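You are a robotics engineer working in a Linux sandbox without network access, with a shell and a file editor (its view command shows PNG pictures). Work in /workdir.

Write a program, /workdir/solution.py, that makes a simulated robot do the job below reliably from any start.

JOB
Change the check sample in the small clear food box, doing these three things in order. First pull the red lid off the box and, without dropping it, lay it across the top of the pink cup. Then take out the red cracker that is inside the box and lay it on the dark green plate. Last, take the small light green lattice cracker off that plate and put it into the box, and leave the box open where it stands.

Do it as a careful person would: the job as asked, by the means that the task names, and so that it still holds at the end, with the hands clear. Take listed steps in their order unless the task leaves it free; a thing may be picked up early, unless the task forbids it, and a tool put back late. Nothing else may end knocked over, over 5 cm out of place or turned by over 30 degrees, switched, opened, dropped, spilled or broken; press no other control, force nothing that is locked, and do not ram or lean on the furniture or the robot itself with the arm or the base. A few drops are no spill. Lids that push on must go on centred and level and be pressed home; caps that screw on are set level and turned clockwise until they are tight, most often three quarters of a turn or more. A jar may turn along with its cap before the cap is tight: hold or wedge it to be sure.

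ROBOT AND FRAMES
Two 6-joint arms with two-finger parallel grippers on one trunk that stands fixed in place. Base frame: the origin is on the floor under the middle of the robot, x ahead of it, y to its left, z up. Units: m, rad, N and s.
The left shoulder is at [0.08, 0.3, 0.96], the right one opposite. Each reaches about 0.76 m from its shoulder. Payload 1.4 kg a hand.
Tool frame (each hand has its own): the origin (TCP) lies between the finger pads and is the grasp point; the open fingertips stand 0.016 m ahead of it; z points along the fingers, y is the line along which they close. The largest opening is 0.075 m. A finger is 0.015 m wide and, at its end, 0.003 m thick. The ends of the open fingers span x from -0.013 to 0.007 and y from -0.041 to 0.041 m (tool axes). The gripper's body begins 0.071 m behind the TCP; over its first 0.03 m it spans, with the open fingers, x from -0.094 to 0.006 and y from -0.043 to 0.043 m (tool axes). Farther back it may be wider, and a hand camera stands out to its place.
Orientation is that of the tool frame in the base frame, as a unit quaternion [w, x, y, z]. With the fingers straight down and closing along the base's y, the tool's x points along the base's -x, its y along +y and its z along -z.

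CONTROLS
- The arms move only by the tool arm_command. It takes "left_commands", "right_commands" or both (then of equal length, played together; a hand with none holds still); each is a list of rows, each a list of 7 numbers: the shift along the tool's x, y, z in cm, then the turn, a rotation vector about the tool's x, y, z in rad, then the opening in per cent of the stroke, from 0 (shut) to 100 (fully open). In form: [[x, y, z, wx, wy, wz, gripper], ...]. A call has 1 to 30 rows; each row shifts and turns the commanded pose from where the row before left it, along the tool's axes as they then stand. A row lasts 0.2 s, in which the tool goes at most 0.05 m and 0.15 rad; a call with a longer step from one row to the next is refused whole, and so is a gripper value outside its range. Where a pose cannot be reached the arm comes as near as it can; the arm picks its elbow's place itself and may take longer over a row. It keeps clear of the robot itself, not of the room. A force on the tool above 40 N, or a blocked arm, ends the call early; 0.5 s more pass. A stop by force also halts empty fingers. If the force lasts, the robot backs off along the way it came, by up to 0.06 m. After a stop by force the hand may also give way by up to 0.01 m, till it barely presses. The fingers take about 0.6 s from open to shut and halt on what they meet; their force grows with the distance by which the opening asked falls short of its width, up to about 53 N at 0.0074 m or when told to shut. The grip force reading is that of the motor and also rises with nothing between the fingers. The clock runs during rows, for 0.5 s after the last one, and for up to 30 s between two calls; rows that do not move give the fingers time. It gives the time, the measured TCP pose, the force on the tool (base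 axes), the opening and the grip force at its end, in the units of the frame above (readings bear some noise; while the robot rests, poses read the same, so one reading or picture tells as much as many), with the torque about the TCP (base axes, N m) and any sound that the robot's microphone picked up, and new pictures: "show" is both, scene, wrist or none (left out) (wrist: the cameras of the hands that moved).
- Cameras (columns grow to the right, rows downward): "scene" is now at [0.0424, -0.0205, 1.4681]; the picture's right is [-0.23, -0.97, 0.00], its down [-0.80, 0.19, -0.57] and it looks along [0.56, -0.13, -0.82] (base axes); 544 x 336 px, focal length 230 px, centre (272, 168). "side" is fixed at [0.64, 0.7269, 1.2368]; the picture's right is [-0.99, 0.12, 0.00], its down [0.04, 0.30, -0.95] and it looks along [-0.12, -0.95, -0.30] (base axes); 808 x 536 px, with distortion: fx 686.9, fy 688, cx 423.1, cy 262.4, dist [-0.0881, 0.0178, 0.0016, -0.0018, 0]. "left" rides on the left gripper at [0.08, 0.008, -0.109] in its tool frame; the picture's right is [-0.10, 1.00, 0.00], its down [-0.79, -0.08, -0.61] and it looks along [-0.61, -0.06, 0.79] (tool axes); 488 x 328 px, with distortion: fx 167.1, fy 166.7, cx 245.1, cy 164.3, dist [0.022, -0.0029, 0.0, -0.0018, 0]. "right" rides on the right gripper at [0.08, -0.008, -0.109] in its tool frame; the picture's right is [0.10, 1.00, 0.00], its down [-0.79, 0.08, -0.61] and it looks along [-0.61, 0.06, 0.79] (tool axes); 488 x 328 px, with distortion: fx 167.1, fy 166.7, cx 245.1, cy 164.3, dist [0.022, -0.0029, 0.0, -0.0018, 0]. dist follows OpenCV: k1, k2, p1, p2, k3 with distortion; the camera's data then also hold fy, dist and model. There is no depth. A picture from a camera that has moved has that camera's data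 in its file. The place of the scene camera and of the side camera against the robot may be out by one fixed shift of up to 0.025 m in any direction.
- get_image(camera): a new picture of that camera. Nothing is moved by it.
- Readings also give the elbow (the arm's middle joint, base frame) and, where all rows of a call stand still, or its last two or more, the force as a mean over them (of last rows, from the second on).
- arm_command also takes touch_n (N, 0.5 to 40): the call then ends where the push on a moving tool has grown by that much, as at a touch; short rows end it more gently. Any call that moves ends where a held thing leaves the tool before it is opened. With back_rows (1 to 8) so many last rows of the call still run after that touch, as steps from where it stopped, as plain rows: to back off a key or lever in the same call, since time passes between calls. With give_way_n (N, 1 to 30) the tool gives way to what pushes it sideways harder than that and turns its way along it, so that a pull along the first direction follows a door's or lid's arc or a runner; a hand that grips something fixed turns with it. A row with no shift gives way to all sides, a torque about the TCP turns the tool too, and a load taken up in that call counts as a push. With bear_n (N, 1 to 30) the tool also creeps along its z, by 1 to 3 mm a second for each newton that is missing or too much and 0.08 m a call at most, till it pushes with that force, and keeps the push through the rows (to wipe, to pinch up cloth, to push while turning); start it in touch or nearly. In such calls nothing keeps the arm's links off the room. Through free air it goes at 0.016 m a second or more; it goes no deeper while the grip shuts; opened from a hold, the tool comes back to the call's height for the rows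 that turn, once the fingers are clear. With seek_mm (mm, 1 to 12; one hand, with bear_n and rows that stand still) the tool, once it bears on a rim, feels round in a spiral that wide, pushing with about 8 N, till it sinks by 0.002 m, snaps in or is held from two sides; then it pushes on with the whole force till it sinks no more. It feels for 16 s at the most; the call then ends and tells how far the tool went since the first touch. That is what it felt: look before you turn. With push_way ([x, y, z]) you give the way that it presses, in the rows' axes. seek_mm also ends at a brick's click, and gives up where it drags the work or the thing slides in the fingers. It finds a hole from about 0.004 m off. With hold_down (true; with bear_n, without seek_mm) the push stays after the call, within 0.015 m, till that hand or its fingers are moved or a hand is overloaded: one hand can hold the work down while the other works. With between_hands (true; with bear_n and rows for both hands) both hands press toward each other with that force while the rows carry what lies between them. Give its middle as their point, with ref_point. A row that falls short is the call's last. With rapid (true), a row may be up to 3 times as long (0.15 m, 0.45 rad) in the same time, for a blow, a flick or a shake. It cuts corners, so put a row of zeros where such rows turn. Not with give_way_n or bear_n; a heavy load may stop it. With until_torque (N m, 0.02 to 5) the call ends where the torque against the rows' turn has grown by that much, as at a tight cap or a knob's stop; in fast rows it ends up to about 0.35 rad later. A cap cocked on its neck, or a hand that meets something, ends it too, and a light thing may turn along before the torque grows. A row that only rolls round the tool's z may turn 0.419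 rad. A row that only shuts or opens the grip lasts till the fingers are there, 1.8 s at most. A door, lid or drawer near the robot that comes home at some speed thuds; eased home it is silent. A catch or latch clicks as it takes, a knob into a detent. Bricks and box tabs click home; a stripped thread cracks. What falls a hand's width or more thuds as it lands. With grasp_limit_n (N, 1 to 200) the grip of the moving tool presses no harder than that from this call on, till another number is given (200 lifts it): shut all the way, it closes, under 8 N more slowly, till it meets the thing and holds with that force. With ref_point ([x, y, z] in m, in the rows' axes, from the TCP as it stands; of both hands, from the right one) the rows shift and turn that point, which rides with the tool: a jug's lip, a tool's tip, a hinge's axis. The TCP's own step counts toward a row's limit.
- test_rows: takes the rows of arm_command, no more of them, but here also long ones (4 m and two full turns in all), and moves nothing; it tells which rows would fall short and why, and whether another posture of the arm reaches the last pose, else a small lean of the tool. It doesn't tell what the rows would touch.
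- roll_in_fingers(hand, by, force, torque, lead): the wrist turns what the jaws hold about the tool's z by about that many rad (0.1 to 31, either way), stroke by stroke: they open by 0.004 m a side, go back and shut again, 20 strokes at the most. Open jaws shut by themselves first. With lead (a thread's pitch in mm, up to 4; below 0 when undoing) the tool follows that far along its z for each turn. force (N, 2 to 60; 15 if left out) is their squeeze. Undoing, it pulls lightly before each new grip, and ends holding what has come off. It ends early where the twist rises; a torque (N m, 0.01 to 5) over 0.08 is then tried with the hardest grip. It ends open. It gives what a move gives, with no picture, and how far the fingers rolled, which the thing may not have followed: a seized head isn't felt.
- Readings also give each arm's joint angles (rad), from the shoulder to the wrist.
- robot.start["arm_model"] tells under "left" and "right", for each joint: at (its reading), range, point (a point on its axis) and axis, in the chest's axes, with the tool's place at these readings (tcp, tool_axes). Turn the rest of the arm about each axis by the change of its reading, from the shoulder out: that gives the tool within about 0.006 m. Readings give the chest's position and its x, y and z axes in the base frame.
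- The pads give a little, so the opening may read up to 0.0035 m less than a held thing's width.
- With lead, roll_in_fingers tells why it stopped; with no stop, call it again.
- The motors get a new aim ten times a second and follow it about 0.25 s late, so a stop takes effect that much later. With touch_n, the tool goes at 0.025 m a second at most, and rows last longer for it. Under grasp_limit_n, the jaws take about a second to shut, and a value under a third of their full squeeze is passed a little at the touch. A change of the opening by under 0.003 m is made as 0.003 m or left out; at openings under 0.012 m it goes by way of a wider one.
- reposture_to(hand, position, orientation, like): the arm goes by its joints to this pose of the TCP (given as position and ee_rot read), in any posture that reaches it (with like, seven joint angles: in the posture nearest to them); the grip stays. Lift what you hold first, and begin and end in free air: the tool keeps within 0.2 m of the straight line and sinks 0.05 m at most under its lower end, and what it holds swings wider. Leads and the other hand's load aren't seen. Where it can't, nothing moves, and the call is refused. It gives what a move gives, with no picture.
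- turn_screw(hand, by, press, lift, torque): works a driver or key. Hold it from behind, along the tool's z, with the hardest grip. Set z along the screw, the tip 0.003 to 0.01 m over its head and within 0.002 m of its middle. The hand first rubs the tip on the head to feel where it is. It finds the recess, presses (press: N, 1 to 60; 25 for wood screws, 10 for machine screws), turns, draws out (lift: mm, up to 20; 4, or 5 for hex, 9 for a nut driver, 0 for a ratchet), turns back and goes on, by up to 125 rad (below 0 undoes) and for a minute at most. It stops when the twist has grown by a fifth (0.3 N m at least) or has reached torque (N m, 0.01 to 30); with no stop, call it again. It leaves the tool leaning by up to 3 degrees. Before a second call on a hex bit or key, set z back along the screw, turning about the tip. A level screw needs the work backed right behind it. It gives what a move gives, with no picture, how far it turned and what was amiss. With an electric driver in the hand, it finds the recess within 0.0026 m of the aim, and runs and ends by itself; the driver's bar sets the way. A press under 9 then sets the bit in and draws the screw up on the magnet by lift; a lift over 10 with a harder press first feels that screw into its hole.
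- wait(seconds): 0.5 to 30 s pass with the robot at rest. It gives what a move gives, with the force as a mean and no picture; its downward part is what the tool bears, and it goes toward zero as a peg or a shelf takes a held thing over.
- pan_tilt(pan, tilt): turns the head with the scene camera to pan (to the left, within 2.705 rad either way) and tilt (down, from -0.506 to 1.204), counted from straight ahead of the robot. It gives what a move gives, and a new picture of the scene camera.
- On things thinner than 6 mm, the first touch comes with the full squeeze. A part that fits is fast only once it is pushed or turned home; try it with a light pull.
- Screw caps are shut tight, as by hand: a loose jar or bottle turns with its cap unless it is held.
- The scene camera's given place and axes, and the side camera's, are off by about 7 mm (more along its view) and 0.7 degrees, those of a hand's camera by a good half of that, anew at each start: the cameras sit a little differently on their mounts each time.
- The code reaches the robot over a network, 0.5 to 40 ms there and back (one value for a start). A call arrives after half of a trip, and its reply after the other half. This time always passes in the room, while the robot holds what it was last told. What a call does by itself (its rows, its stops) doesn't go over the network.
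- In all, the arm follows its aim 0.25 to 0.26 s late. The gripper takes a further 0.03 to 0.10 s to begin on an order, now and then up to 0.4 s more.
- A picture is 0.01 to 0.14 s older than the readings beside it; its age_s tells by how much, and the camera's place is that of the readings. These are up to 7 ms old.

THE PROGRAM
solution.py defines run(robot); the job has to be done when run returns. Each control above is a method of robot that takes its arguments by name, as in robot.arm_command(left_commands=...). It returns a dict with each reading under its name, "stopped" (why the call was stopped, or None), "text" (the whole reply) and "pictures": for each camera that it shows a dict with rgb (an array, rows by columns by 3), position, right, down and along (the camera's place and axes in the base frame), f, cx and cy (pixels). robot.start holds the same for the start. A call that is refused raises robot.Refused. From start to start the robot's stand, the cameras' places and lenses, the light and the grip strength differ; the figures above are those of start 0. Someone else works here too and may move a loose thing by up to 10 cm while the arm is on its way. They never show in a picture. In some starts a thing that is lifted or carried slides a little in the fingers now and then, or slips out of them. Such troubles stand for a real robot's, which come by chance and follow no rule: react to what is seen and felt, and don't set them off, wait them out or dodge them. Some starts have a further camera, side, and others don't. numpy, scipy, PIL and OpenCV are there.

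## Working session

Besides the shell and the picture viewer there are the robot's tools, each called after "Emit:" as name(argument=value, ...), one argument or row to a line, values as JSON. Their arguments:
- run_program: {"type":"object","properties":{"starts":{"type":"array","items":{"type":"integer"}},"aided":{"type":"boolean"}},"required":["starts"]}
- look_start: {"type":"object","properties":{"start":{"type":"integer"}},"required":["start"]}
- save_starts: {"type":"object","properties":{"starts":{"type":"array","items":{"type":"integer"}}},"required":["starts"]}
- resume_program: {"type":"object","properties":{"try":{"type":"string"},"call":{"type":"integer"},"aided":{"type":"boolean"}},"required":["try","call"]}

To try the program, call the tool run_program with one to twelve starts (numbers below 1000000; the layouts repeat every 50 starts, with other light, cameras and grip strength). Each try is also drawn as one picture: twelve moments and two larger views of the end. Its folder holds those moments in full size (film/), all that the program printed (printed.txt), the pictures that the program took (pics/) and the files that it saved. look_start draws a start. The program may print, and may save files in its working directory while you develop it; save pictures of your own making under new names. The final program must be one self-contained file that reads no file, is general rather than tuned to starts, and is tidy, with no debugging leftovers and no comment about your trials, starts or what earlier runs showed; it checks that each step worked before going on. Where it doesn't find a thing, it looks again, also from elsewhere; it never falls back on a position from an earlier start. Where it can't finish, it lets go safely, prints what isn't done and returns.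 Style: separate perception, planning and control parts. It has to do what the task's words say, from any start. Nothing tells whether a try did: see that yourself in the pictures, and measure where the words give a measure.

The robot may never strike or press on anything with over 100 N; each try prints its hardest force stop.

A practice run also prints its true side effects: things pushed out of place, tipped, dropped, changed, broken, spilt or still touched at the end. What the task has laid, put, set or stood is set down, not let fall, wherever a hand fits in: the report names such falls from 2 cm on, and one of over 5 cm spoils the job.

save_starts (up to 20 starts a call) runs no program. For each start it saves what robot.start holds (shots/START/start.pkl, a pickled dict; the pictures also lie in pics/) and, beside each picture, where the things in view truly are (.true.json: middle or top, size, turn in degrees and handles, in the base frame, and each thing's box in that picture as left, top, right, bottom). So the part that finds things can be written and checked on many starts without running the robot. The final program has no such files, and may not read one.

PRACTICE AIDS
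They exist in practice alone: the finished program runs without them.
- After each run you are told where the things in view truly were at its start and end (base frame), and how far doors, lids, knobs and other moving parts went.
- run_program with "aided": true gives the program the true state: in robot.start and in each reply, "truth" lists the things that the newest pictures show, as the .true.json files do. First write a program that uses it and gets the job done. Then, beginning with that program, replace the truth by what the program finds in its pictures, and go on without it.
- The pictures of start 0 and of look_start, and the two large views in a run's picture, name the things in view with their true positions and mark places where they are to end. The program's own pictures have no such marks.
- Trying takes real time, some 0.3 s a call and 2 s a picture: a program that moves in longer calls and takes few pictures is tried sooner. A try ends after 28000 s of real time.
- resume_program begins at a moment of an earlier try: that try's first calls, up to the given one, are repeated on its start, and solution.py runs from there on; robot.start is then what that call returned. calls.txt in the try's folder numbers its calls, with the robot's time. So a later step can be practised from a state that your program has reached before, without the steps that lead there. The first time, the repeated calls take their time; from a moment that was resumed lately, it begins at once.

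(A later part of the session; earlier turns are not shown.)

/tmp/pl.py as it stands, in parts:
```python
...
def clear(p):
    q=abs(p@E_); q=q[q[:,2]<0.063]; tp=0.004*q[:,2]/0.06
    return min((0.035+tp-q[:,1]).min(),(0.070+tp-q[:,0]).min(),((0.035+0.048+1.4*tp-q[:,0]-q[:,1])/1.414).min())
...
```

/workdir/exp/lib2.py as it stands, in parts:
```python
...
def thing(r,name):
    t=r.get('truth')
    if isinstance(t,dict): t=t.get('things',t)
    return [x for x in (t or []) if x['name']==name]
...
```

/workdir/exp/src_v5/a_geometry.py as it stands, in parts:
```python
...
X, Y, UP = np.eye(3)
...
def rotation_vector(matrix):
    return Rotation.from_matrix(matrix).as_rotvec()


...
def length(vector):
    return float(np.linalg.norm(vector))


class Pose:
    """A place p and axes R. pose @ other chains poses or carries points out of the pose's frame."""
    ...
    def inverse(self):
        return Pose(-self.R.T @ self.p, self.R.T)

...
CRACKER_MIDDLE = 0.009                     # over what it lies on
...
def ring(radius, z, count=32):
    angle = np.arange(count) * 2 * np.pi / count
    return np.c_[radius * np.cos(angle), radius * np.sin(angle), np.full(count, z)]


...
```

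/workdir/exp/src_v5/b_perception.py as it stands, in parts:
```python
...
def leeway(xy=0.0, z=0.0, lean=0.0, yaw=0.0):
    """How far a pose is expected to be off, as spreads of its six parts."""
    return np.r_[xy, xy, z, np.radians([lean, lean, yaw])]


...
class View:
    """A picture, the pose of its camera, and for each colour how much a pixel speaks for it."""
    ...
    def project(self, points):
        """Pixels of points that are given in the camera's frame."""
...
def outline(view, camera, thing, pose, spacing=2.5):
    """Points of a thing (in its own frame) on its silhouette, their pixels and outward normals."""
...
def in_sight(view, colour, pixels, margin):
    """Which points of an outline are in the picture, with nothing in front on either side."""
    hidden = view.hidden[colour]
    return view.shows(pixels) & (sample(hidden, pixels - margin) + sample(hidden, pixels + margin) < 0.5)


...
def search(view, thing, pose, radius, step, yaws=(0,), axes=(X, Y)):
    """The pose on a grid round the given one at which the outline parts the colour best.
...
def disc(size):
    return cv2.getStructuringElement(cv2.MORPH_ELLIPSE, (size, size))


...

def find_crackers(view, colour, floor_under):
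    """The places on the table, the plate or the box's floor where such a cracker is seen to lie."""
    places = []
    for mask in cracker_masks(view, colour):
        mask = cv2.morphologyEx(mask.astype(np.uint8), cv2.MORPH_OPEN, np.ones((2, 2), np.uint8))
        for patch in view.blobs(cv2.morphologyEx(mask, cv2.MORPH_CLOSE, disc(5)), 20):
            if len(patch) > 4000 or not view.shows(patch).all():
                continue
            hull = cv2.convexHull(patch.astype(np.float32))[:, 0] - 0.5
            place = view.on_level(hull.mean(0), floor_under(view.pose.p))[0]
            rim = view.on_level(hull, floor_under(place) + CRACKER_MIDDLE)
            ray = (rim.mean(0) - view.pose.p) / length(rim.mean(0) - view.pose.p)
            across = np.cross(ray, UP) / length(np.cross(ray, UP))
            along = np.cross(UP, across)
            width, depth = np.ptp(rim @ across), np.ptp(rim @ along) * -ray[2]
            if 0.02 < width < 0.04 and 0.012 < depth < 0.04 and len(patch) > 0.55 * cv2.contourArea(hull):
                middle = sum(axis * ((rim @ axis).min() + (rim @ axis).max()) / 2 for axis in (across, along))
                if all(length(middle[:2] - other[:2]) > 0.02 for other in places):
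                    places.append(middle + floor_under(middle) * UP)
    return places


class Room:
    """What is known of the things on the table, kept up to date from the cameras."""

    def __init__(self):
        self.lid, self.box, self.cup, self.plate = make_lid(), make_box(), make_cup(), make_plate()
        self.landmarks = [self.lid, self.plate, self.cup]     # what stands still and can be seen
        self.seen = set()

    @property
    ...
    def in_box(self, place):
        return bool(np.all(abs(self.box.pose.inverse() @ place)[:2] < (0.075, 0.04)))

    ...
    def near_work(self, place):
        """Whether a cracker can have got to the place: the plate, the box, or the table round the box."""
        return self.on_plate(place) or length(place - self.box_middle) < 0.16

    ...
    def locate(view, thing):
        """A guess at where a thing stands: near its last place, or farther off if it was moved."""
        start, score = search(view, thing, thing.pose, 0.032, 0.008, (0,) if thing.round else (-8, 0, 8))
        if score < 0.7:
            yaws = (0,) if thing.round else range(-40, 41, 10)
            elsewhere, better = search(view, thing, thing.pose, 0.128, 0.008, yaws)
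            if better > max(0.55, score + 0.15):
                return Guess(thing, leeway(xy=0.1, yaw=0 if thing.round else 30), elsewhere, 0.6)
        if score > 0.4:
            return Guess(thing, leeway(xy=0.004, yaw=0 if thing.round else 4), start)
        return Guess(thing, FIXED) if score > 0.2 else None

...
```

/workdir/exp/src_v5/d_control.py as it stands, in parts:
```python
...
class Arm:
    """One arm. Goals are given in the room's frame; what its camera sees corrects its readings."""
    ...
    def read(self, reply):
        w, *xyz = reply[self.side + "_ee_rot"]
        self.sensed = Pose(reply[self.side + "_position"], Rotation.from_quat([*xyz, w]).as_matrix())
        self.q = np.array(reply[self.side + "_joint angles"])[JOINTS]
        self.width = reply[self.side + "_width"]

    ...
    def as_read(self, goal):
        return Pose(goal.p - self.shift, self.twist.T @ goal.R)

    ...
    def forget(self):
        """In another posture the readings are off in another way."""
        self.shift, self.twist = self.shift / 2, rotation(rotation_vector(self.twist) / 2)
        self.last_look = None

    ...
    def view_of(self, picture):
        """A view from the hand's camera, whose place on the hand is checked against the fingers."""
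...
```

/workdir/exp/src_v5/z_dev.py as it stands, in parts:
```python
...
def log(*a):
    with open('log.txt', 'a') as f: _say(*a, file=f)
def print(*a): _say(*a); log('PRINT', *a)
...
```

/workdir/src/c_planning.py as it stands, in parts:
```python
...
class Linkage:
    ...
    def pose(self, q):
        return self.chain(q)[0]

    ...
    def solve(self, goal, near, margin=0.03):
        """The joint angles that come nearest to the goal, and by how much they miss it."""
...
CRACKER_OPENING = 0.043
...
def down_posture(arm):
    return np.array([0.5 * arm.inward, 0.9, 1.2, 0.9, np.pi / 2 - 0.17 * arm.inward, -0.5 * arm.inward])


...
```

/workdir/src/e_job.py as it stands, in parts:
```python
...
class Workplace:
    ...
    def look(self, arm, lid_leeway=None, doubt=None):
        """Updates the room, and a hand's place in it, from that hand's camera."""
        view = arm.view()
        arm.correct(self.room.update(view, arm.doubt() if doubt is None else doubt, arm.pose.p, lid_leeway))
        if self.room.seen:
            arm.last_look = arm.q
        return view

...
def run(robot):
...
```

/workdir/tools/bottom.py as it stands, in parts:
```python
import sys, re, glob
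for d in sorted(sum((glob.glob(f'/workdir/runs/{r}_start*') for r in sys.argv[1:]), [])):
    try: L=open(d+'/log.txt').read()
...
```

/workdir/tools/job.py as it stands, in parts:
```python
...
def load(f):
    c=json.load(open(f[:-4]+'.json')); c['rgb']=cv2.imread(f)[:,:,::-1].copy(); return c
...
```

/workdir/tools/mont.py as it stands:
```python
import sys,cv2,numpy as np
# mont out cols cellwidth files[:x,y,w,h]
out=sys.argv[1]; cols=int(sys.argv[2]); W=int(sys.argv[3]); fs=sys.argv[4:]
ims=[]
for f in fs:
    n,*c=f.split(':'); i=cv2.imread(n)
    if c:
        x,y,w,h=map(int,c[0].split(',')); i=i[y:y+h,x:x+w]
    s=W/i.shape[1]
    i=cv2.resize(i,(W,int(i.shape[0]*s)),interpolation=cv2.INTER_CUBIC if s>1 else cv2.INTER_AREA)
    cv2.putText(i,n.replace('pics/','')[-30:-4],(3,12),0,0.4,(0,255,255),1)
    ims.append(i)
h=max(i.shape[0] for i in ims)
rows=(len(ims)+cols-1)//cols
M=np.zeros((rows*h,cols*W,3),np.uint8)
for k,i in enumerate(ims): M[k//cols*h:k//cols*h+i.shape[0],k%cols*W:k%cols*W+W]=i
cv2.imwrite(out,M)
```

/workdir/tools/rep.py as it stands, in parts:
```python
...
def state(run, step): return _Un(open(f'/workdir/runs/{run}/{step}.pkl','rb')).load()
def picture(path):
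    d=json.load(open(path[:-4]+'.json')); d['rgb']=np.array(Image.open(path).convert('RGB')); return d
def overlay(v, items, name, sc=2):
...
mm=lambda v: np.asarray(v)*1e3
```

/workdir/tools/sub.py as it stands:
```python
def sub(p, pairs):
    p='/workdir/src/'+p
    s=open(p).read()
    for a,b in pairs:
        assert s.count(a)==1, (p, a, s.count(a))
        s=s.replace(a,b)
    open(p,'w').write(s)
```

View /tmp/m.png

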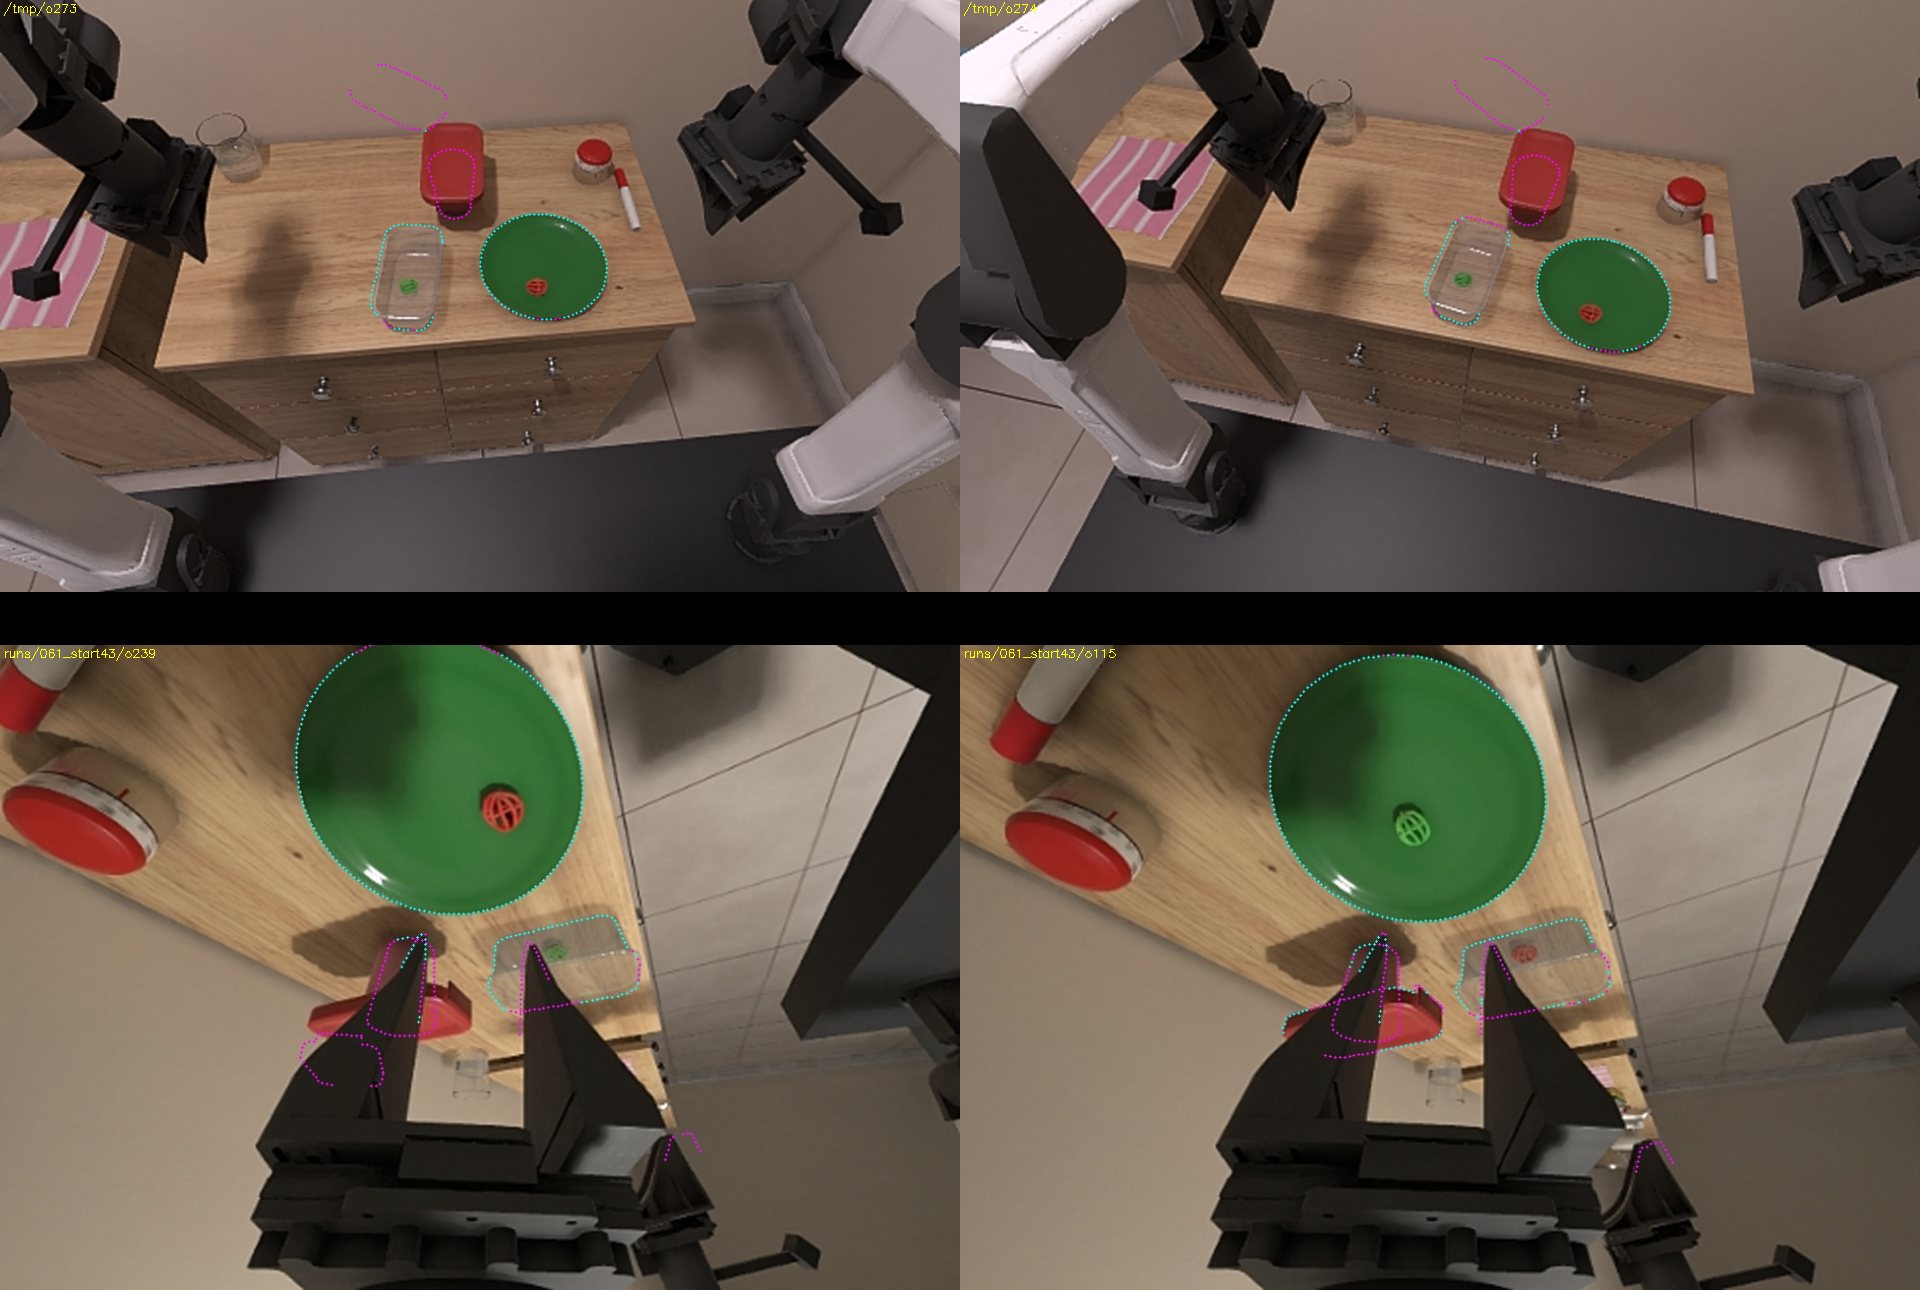

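```bash
cd /workdir && cat >> tools/rep.py <<'EOF'
import re
_S=pickle.load(open('/workdir/shots/0/start.pkl','rb'))
def _mount(side):
    class R: start=_S
    a=Arm(R,side); return a.sensed.inverse() @ View(_S['pictures'][side]).pose
MOUNT={s:_mount(s) for s in ('left','right')}
def cracker_looks(run):
    """(call, side, picture path, text that follows) for the looks of the cracker phase."""
    L=open(f'/workdir/runs/{run}/log.txt').read()
    if '== take_out_red' not in L: return []
    looks=re.findall(r'^\[(\d+)\] look (\w)(.*)$', L[L.index('== take_out_red'):], re.M)
    pics=[p for p in sorted(glob.glob(f'/workdir/runs/{run}/pics/*.png')) if p.endswith(('left.png','right.png'))][-len(looks):]
    assert all(p.split('_')[-1][0]==l[1] for p,l in zip(pics,looks)), run
    return [(int(l[0]), p.split('_')[-1][:-4], p, l[2]) for p,l in zip(pics,looks)]
def replay(run):
    A,_=state(run,'take_out_red'); work=A['Workplace']
    for arm in (work.left,work.right): arm.forget(); arm.q=down_posture(arm); arm.width=CRACKER_OPENING
    for n,side,path,text in cracker_looks(run):
        arm=getattr(work,side); pic=picture(path)
        arm.sensed=View(pic).pose @ MOUNT[side].inverse(); arm.q=arm.links.solve(arm.sensed,arm.q,0.0)[0]
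        arm.view=lambda: arm.view_of(pic)
        before={t:t.pose for t in work.room.landmarks}
        view=work.look(arm)
        yield n,arm,work.room,view,before,text
EOF
cat > /tmp/t.py <<'EOF'
exec(open('/workdir/tools/rep.py').read())
from multiprocessing import Pool
_loc=Room.locate
INFO={}
def locate(view, thing):
    g=_loc(view,thing)
    if g and g.needed==0.6:
        s=search(view, thing, thing.pose, 0.032, 0.008, (0,) if thing.round else (-8, 0, 8))[1]
        pts,px,n=outline(view,view.pose,thing,g.pose)
        vis=in_sight(view,thing.colour,px,2.5*n)
        INFO[thing]=(g,s,search(view, thing, thing.pose, 0.128, 0.008, (0,) if thing.round else range(-40,41,10))[1],vis.mean(),vis.sum())
    return g
Room.locate=staticmethod(locate)
def job(run):
    out=[]; c=0
    for n,arm,room,view,before,text in replay(run):
        c+=1
        for t,(g,s,b,vis,cnt) in INFO.items():
            out.append(f'{run} [{n}] {arm.side[0]} {t.name} near {s:.2f} far {b:.2f} vis {vis:.2f} n {cnt} support {g.support:.2f} jump {mm(g.pose.p-before[t].p)[:2]} {g.pose.yaw-before[t].yaw:.0f} {"TAKEN" if t in room.seen else ""}')
            overlay(view,[(t,g.pose)],f'/tmp/j_{run}_{n}.jpg',1)
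        INFO.clear()
    return out,c
runs=[os.path.basename(d) for r in sys.argv[1:] for d in sorted(glob.glob(f'/workdir/runs/{r}_start*'))]
with Pool(os.cpu_count()) as p:
    R=p.map(job,runs)
for o,c in R:
    for l in o: print(l)
print(sum(c for _,c in R),'looks')
EOF
nproc; rm -f /tmp/j_*; time OMP_NUM_THREADS=1 python3 /tmp/t.py 059 060 061; cp /tmp/t.py tools/jumps.py
```

```text
2
059_start225 [120] l red lid near 0.55 far 0.73 vis 0.74 n 117 support 0.60 jump [ -0.9 -31.8] -29 TAKEN
059_start225 [157] l red lid near 0.54 far 0.79 vis 0.78 n 155 support 0.74 jump [-5.3 33.5] 31 TAKEN
059_start226 [118] l red lid near 0.52 far 0.70 vis 0.98 n 111 support 0.60 jump [ 13.8 -40. ] -25 
059_start226 [141] l red lid near 0.50 far 0.72 vis 0.30 n 81 support 0.70 jump [-46.3   2.1] -35 TAKEN
059_start226 [150] r red lid near 0.30 far 0.64 vis 0.75 n 50 support 0.57 jump [53.1 -5.3] 35 
059_start226 [155] r red lid near 0.27 far 0.56 vis 0.64 n 63 support 0.69 jump [ 59.5 -11.9] 29 TAKEN
059_start228 [122] r red lid near 0.55 far 0.74 vis 0.27 n 64 support 0.64 jump [-32.8  17. ] 38 TAKEN
059_start228 [129] r red lid near 0.49 far 0.81 vis 0.76 n 78 support 0.89 jump [ 31.8 -13.9] -31 TAKEN
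059_start229 [150] l clear box near 0.00 far 0.59 vis 0.36 n 72 support 0.00 jump [0. 0.] 0 
059_start235 [132] l clear box near 0.00 far 0.66 vis 0.21 n 39 support 0.00 jump [0. 0.] 0 
060_start40 [129] l red lid near 0.49 far 0.76 vis 0.63 n 107 support 0.61 jump [  4.5 -52.8] -41 TAKEN
060_start40 [143] l red lid near 0.63 far 0.81 vis 0.73 n 140 support 0.74 jump [-6.6 51.8] 41 TAKEN
060_start41 [206] l clear box near 0.00 far 0.73 vis 0.19 n 43 support 0.00 jump [0. 0.] 0 
061_start43 [130] r red lid near 0.34 far 0.61 vis 0.14 n 30 support 0.51 jump [15.3 25.6] 14 
061_start43 [141] r red lid near 0.51 far 0.78 vis 0.36 n 58 support 0.39 jump [ 7.  39.4] 34 
061_start44 [192] r red lid near 0.59 far 0.76 vis 0.86 n 60 support 0.40 jump [149.   98.6] 48 
061_start46 [229] r red lid near 0.50 far 0.66 vis 0.74 n 49 support 0.63 jump [-0.3 -5.1] -34 TAKEN
061_start47 [136] r clear box near 0.39 far 0.67 vis 0.75 n 63 support 0.71 jump [-11.1  21. ] 4 TAKEN
061_start48 [126] l red lid near 0.50 far 0.80 vis 0.72 n 99 support 0.57 jump [  8.8 -28.7] -29 
061_start48 [186] l red lid near 0.63 far 0.79 vis 0.82 n 102 support 0.64 jump [ 56.5 -71.3] -9 TAKEN
061_start48 [241] l red lid near 0.08 far 0.83 vis 0.94 n 152 support 0.86 jump [-53.   68.9] 10 TAKEN
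540 looks
real	1m44.493s
user	3m19.293s
sys	0m4.181s
```

```bash
cd /workdir && python3 tools/mont.py /tmp/m.png 3 640 /tmp/j_059_start225_120.jpg /tmp/j_059_start226_141.jpg /tmp/j_059_start226_155.jpg /tmp/j_059_start228_122.jpg /tmp/j_060_start40_129.jpg /tmp/j_061_start46_229.jpg /tmp/j_061_start47_136.jpg /tmp/j_061_start48_186.jpg runs/061_start43/o174.jpg
```

```text
(no output)
```

View /tmp/m.png

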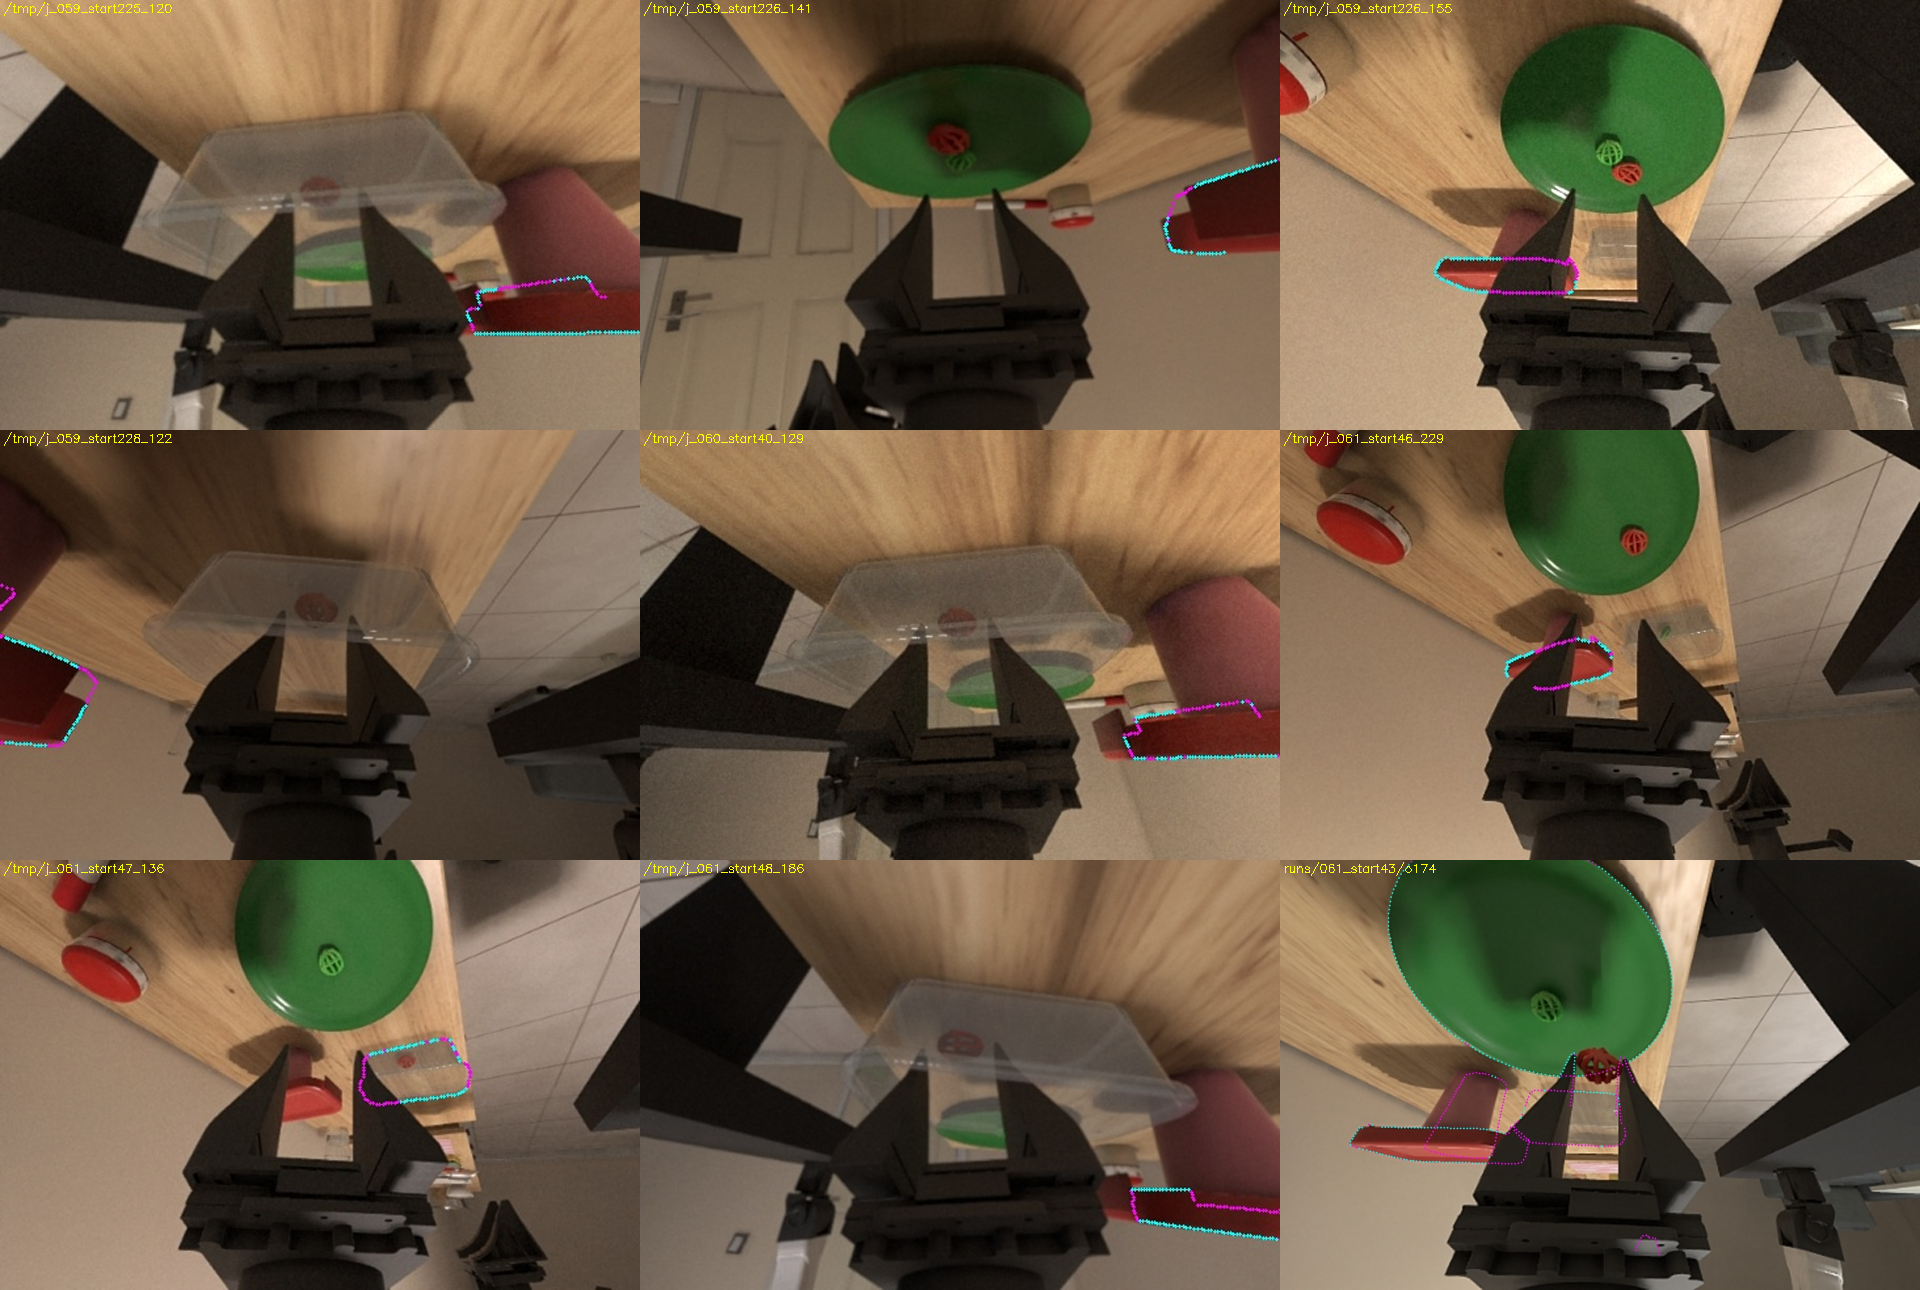

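```bash
cd /workdir && python3 - <<'EOF'
s=open('tools/jumps.py').read()
s=s.replace("""{"TAKEN" if t in room.seen else ""}')""","""elev {elev(view,t,before[t]):.0f} {"TAKEN" if t in room.seen else ""}')""")
s=s.replace("def job(run):","""def elev(view,t,pose):
    d=view.pose.p-pose@np.vstack(t.parts).mean(0); return np.degrees(np.arcsin(d[2]/length(d)))
def job(run):""")
s=s.replace("        c+=1\n","""        c+=1
        if run.endswith(('225','228')): print(run,n,arm.side,'z %.0f'%(1e3*arm.pose.p[2]),[(t.name,round(elev(view,t,t.pose))) for t in room.landmarks])
""")
open('tools/jumps.py','w').write(s)
EOF
OMP_NUM_THREADS=1 python3 tools/jumps.py 059 061
```

```text
059_start225 106 left z 988 [('green plate', 37), ('red lid', 28), ('clear box', 57)]
059_start225 108 left z 906 [('green plate', 27), ('red lid', 18), ('clear box', 45)]
059_start225 110 left z 901 [('green plate', 24), ('red lid', 14), ('clear box', 40)]
059_start225 115 left z 882 [('green plate', 22), ('red lid', 10), ('clear box', 37)]
059_start225 120 left z 839 [('green plate', 16), ('red lid', 1), ('clear box', 27)]
059_start225 127 left z 913 [('green plate', 43), ('red lid', 21), ('clear box', 73)]
059_start225 129 left z 892 [('green plate', 40), ('red lid', 16), ('clear box', 68)]
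059_start225 140 left z 909 [('green plate', 42), ('red lid', 20), ('clear box', 70)]
059_start225 143 left z 902 [('green plate', 46), ('red lid', 19), ('clear box', 65)]
059_start225 147 left z 888 [('green plate', 44), ('red lid', 15), ('clear box', 62)]
059_start225 151 left z 840 [('green plate', 36), ('red lid', 2), ('clear box', 39)]
059_start225 157 left z 913 [('green plate', 26), ('red lid', 17), ('clear box', 43)]
059_start225 160 left z 885 [('green plate', 23), ('red lid', 13), ('clear box', 39)]
059_start225 165 left z 905 [('green plate', 26), ('red lid', 17), ('clear box', 44)]
059_start225 167 left z 983 [('green plate', 37), ('red lid', 27), ('clear box', 57)]
059_start225 168 left z 983 [('green plate', 37), ('red lid', 27), ('clear box', 57)]
059_start228 111 right z 981 [('green plate', 60), ('red lid', 26), ('clear box', 33)]
059_start228 113 right z 913 [('green plate', 66), ('red lid', 26), ('clear box', 47)]
059_start228 119 right z 884 [('green plate', 59), ('red lid', 17), ('clear box', 41)]
059_start228 122 right z 834 [('green plate', 44), ('red lid', 5), ('clear box', 30)]
059_start228 129 right z 910 [('green plate', 57), ('red lid', 16), ('clear box', 25)]
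059_start228 131 right z 892 [('green plate', 55), ('red lid', 13), ('clear box', 22)]
059_start228 136 right z 904 [('green plate', 55), ('red lid', 15), ('clear box', 24)]
059_start228 138 right z 910 [('green plate', 51), ('red lid', 16), ('clear box', 23)]
059_start228 140 right z 890 [('green plate', 49), ('red lid', 13), ('clear box', 20)]
059_start228 142 right z 841 [('green plate', 42), ('red lid', 4), ('clear box', 13)]
059_start228 148 right z 909 [('green plate', 65), ('red lid', 22), ('clear box', 45)]
059_start228 150 right z 886 [('green plate', 62), ('red lid', 19), ('clear box', 42)]
059_start228 161 right z 902 [('green plate', 65), ('red lid', 22), ('clear box', 45)]
059_start228 163 right z 983 [('green plate', 60), ('red lid', 26), ('clear box', 34)]
059_start228 164 right z 983 [('green plate', 60), ('red lid', 26), ('clear box', 34)]
059_start225 [120] l red lid near 0.55 far 0.73 vis 0.74 n 117 support 0.60 jump [ -0.9 -31.8] -29 elev 1 TAKEN
059_start225 [157] l red lid near 0.54 far 0.79 vis 0.78 n 155 support 0.74 jump [-5.3 33.5] 31 elev 16 TAKEN
059_start226 [118] l red lid near 0.52 far 0.70 vis 0.98 n 111 support 0.60 jump [ 13.8 -40. ] -25 elev 2 
059_start226 [141] l red lid near 0.50 far 0.72 vis 0.30 n 81 support 0.70 jump [-46.3   2.1] -35 elev 2 TAKEN
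059_start226 [150] r red lid near 0.30 far 0.64 vis 0.75 n 50 support 0.57 jump [53.1 -5.3] 35 elev 27 
059_start226 [155] r red lid near 0.27 far 0.56 vis 0.64 n 63 support 0.69 jump [ 59.5 -11.9] 29 elev 16 TAKEN
059_start228 [122] r red lid near 0.55 far 0.74 vis 0.27 n 64 support 0.64 jump [-32.8  17. ] 38 elev 4 TAKEN
059_start228 [129] r red lid near 0.49 far 0.81 vis 0.76 n 78 support 0.89 jump [ 31.8 -13.9] -31 elev 17 TAKEN
059_start229 [150] l clear box near 0.00 far 0.59 vis 0.36 n 72 support 0.00 jump [0. 0.] 0 elev 61 
059_start235 [132] l clear box near 0.00 far 0.66 vis 0.21 n 39 support 0.00 jump [0. 0.] 0 elev 43 
061_start43 [130] r red lid near 0.34 far 0.61 vis 0.14 n 30 support 0.51 jump [15.3 25.6] 14 elev 5 
061_start43 [141] r red lid near 0.51 far 0.78 vis 0.36 n 58 support 0.39 jump [ 7.  39.4] 34 elev 4 
061_start44 [192] r red lid near 0.59 far 0.76 vis 0.86 n 60 support 0.40 jump [149.   98.6] 48 elev 3 
061_start46 [229] r red lid near 0.50 far 0.66 vis 0.74 n 49 support 0.63 jump [-0.3 -5.1] -34 elev 26 TAKEN
061_start47 [136] r clear box near 0.39 far 0.67 vis 0.75 n 63 support 0.71 jump [-11.1  21. ] 4 elev 32 TAKEN
061_start48 [126] l red lid near 0.50 far 0.80 vis 0.72 n 99 support 0.57 jump [  8.8 -28.7] -29 elev 1 
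061_start48 [186] l red lid near 0.63 far 0.79 vis 0.82 n 102 support 0.64 jump [ 56.5 -71.3] -9 elev 1 TAKEN
061_start48 [241] l red lid near 0.08 far 0.83 vis 0.94 n 152 support 0.86 jump [-53.   68.9] 10 elev 19 TAKEN
383 looks
```

```bash
cd /workdir && python3 - <<'EOF'
import sys; sys.path.insert(0,'tools')
from sub import sub
sub('b_perception.py', [
('''        """A guess at where a thing stands: near its last place, or farther off if it was moved."""
        start, score = search(view, thing, thing.pose, 0.032, 0.008, (0,) if thing.round else (-8, 0, 8))
        if score < 0.7:
''','''        """A guess at where a thing stands: near its last place or, in a view from above, farther off."""
        start, score = search(view, thing, thing.pose, 0.032, 0.008, (0,) if thing.round else (-8, 0, 8))
        ray = view.pose.p - thing.pose @ thing.parts[0].mean(0)
        if score < 0.7 and ray[2] > 0.6 * length(ray[:2]):
'''),
])
EOF
cat > tools/doubt.py <<'EOF'
exec(open('/workdir/tools/rep.py').read())
from multiprocessing import Pool
def mk(kxy,kz,kt):
    def doubt(self):
        share = 1.0 if self.last_look is None else min(1.0, 0.25 + length(self.q - self.last_look))
        d=share * leeway(xy=0.012, z=0.012, lean=3, yaw=3)
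        return d if self.last_look is None else d*[kxy,kxy,kz,kt,kt,kt]
    return doubt
V=eval(sys.argv[1])
def job(a):
    run,v=a; Arm.doubt=mk(*v); out=[]
    for n,arm,room,view,before,text in replay(run):
        if arm.pose.p[2]<0.93 and out is not None:
            pl=[p for p in find_crackers(view,'red',room.floor_under) if room.in_box(p)]
            if pl: out.append((arm.side,arm.pose.p[2],arm.as_read(Pose(pl[0])).p - (arm.twist.T@(pl[0]-arm.pose.p)*0), arm.sensed.p+arm.twist.T@(pl[0]-arm.pose.p), np.degrees(rotation_vector(arm.twist)), arm.shift[2]))
        if arm.pose.p[2]<0.86: break
    return out
runs=[os.path.basename(d) for r in sys.argv[2:] for d in sorted(glob.glob(f'/workdir/runs/{r}_start*'))]
with Pool(2) as p:
  for v in V:
    R=p.map(job,[(r,v) for r in runs])
    for side in ('left','right'):
        S=[o for o in R if len(o)>=3 and o[-1][0]==side]
        d1=np.array([o[0][3]-o[-1][3] for o in S]); d2=np.array([o[-2][3]-o[-1][3] for o in S])
        print(v,side,len(S),'first-last mean',mm(d1.mean(0)),'sd',mm(d1.std(0)),'max',mm(abs(d1).max(0)),'| 2nd-last mean',mm(d2.mean(0)),'sd',mm(d2.std(0)),'max',mm(abs(d2).max(0)), 'z',mm(np.mean([o[-1][5] for o in S])).round(1))
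EOF
time OMP_NUM_THREADS=1 python3 tools/doubt.py "[(1,1,1),(1,1,.3),(.5,.5,.15),(.3,.15,.08)]" 059 060 061
```

```text
(1, 1, 1) left 10 first-last mean [ 0.9 -3.9 -1.6] sd [2.2 3.  1.7] max [5.8 9.3 4.6] | 2nd-last mean [-0.4 -5.1 -0.6] sd [1.9 3.1 1.1] max [ 3.4 10.5  2.9] z 0.6
(1, 1, 1) right 14 first-last mean [-1.   3.3 -1.6] sd [2.4 5.5 2.6] max [ 4.7 13.9  6.3] | 2nd-last mean [ 0.3  2.8 -1. ] sd [2.1 6.  1.3] max [ 3.9 18.8  4. ] z 0.7
(1, 1, 0.3) left 10 first-last mean [ 0.9 -3.9 -1.8] sd [2.1 3.  1.3] max [ 5.8 10.2  4.2] | 2nd-last mean [-0.4 -5.3 -0.9] sd [1.9 3.1 0.7] max [ 3.4 11.2  2.2] z 1.0
(1, 1, 0.3) right 14 first-last mean [-1.2  3.1 -1.3] sd [2.3 5.4 2.2] max [ 4.7 14.2  4.5] | 2nd-last mean [ 0.2  2.7 -0.8] sd [2.1 5.9 1.2] max [ 3.6 18.2  2.8] z 0.9
(0.5, 0.5, 0.15) left 10 first-last mean [ 1.  -3.9 -2.5] sd [2.2 3.1 1.9] max [ 5.9 10.9  5.2] | 2nd-last mean [-0.4 -5.8 -1.8] sd [2.  2.9 1.4] max [ 3.5 12.3  3.8] z 2.8
(0.5, 0.5, 0.15) right 14 first-last mean [-1.2  3.1 -1.1] sd [2.3 5.2 2. ] max [ 4.5 13.9  4. ] | 2nd-last mean [ 0.1  2.7 -0.8] sd [2.  5.7 1.2] max [ 3.5 17.9  2.3] z 0.9
(0.3, 0.15, 0.08) left 10 first-last mean [ 1.4 -1.8 -1.4] sd [2.2 3.5 1.7] max [6.2 9.1 5.7] | 2nd-last mean [-0.2 -4.7 -1.5] sd [2.  3.2 1.3] max [ 3.8 10.8  5. ] z 6.1
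(0.3, 0.15, 0.08) right 14 first-last mean [-1.3  3.  -1.1] sd [2.3 5.1 1.9] max [ 4.3 13.9  4.1] | 2nd-last mean [ 0.2  2.5 -0.6] sd [2.  5.6 1.2] max [ 3.6 16.9  2.4] z 1.5
real	0m58.671s
user	1m44.524s
sys	0m2.605s
```

```bash
cd /workdir && cat > /tmp/t.py <<'EOF'
exec(open('/workdir/tools/rep.py').read())
from multiprocessing import Pool
def job(run):
    ims=[]; ref=None
    for n,arm,room,view,before,text in replay(run):
        if arm.pose.p[2]<0.93:
            pl=[p for p in find_crackers(view,'red',room.floor_under) if room.in_box(p)]
            if pl:
                rel=arm.sensed.p+arm.twist.T@(pl[0]-arm.pose.p)
                c=view.project(view.pose.inverse()@(pl[0]+CRACKER_MIDDLE*UP)); x,y=int(c[0])-35,int(c[1])-35
                im=cv2.resize(np.clip(view.rgb[y:y+70,x:x+70,::-1]*1.3,0,255).astype(np.uint8),None,fx=4,fy=4,interpolation=cv2.INTER_CUBIC)
                for p in view.project(view.pose.inverse()@(pl[0]+ring(0.015,CRACKER_MIDDLE))): cv2.circle(im,tuple(int(v) for v in (p+.5-[x,y])*4),1,(255,255,0),-1)
                cv2.putText(im,f'{run[-3:]} {n} {arm.side[0]} y{rel[1]*1e3:.0f} ez{arm.shift[2]*1e3:.0f} tx{np.degrees(rotation_vector(arm.twist))[0]:.1f}',(2,14),0,0.48,(0,255,255),1)
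                ims.append(im)
        if arm.pose.p[2]<0.86: break
    return np.vstack([ims[0],ims[-2],ims[-1]])
runs=['061_start43','061_start45','061_start47','059_start233','059_start225','059_start231','059_start228']
with Pool(2) as p: R=p.map(job,runs)
cv2.imwrite('/tmp/m.png',np.hstack(R))
EOF
OMP_NUM_THREADS=1 python3 /tmp/t.py
```

```text
(no output)
```

View /tmp/m.png

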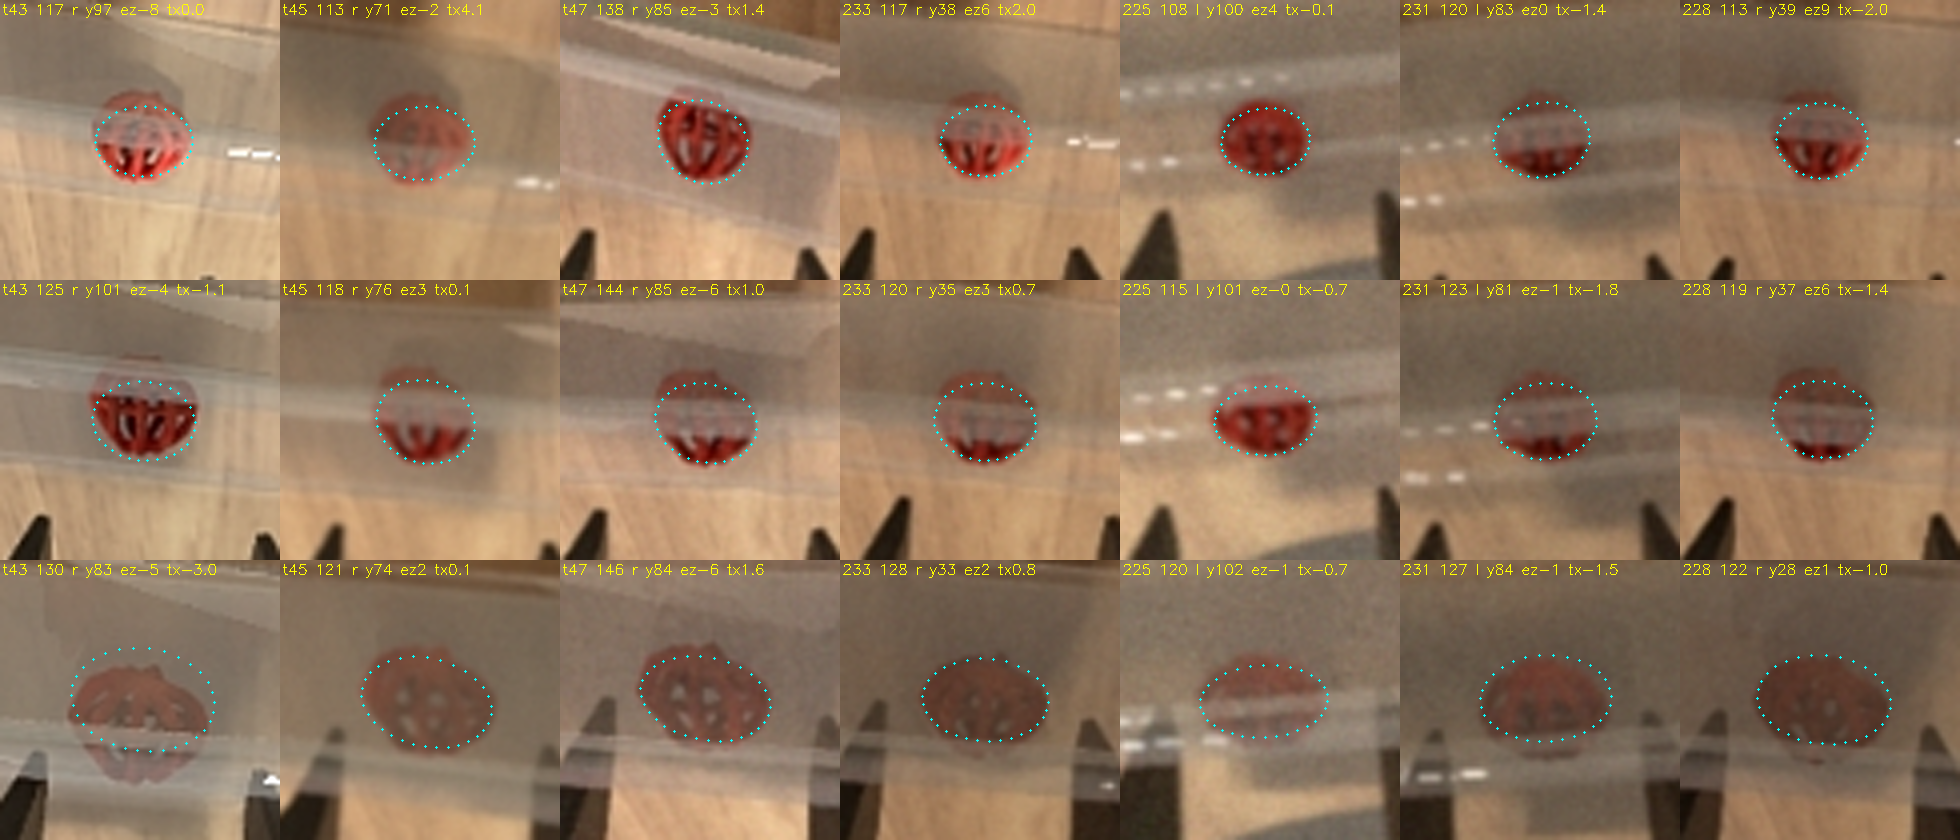

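```bash
cd /workdir && cat > tools/cache.py <<'EOF'
exec(open('/workdir/tools/rep.py').read())
from multiprocessing import Pool
def job(run):
    out=[]
    for (n,arm,room,view,before,text),(_,_,path,_) in zip(replay(run),cracker_looks(run)):
        out.append(dict(run=run,n=n,side=arm.side,path=path,cam=(view.pose.p,view.pose.R),hand=(arm.pose.p,arm.pose.R),sensed=arm.sensed.p,twist=arm.twist,box=(room.box.pose.p,room.box.pose.R),plate=room.plate.pose.p,seen=[t.name for t in room.seen]))
    return out
runs=[os.path.basename(d) for r in sys.argv[1:] for d in sorted(glob.glob(f'/workdir/runs/{r}_start*'))]
with Pool(2) as p: R=p.map(job,runs)
pickle.dump(R,open('/workdir/exp/looks.pkl','wb'))
EOF
OMP_NUM_THREADS=1 python3 tools/cache.py 059 060 061
cat > /tmp/t.py <<'EOF'
exec(open('/workdir/tools/rep.py').read())
import inspect
from multiprocessing import Pool
R=pickle.load(open('/workdir/exp/looks.pkl','rb'))
text=open('/workdir/src/b_perception.py').read(); fc=text[text.index('def find_crackers'):text.index('class Room')]
KS=[5,7,9,13]; F={}
for k in KS:
    exec(fc.replace('disc(5)',f'disc({k})')); F[k]=find_crackers
def job(looks):
    out=[]
    for l in looks:
        v=View(picture(l['path'])); v.pose=Pose(*l['cam']); room=Room(); room.box.pose=Pose(*l['box']); room.plate.pose=Pose(l['plate'])
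        out.append({(k,c):[p for p in F[k](v,c,room.floor_under) if room.near_work(p)] for k in KS for c in ('red','green')})
    return out
with Pool(2) as p: O=p.map(job,R)
for c in ('red','green'):
    for k in KS:
        cnt=np.bincount([min(2,len(o[k,c])) for oo in O for o in oo],minlength=3)
        d=[length(o[k,c][0]-o[5,c][0]) for oo in O for o in oo if len(o[k,c])==1==len(o[5,c])]
        print(c,k,'none/one/more',cnt,'changed>2mm',np.sum(np.array(d)>.002),'>5mm',np.sum(np.array(d)>.005))
for ll,oo in zip(R,O):
    for l,o in zip(ll,oo):
        a,b=o[5,'red'],o[9,'red']
        if len(a)!=len(b) or (a and length(a[0]-b[0])>0.003): print(l['run'],l['n'],l['side'],'z%.0f'%(1e3*l['hand'][0][2]),[mm(p[:2]) for p in a],[mm(p[:2]) for p in b])
EOF
OMP_NUM_THREADS=1 python3 /tmp/t.py
```

```text
red 5 none/one/more [146 394   0] changed>2mm 0 >5mm 0
red 7 none/one/more [146 394   0] changed>2mm 4 >5mm 4
red 9 none/one/more [145 395   0] changed>2mm 6 >5mm 5
red 13 none/one/more [142 398   0] changed>2mm 6 >5mm 5
green 5 none/one/more [199 313  28] changed>2mm 0 >5mm 0
green 7 none/one/more [204 307  29] changed>2mm 16 >5mm 9
green 9 none/one/more [214 293  33] changed>2mm 24 >5mm 14
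green 13 none/one/more [214 264  62] changed>2mm 27 >5mm 18
059_start226 118 left z846 [array([491.4,  70.3])] [array([489.5,  63.1])]
059_start232 118 right z885 [array([405.5,  53.5])] [array([405.9,  60. ])]
059_start236 120 left z837 [array([492.6,  83.4])] [array([491.3,  78.2])]
060_start37 134 right z843 [array([406. ,  74.6])] [array([405.9,  79.2])]
061_start43 130 right z839 [array([430.7,  67.3])] [array([432.4,  75.5])]
061_start46 121 right z850 [array([433.6,  40.8])] [array([433. ,  32.4])]
061_start47 203 right z831 [] [array([ 434.3, -115.9])]
```

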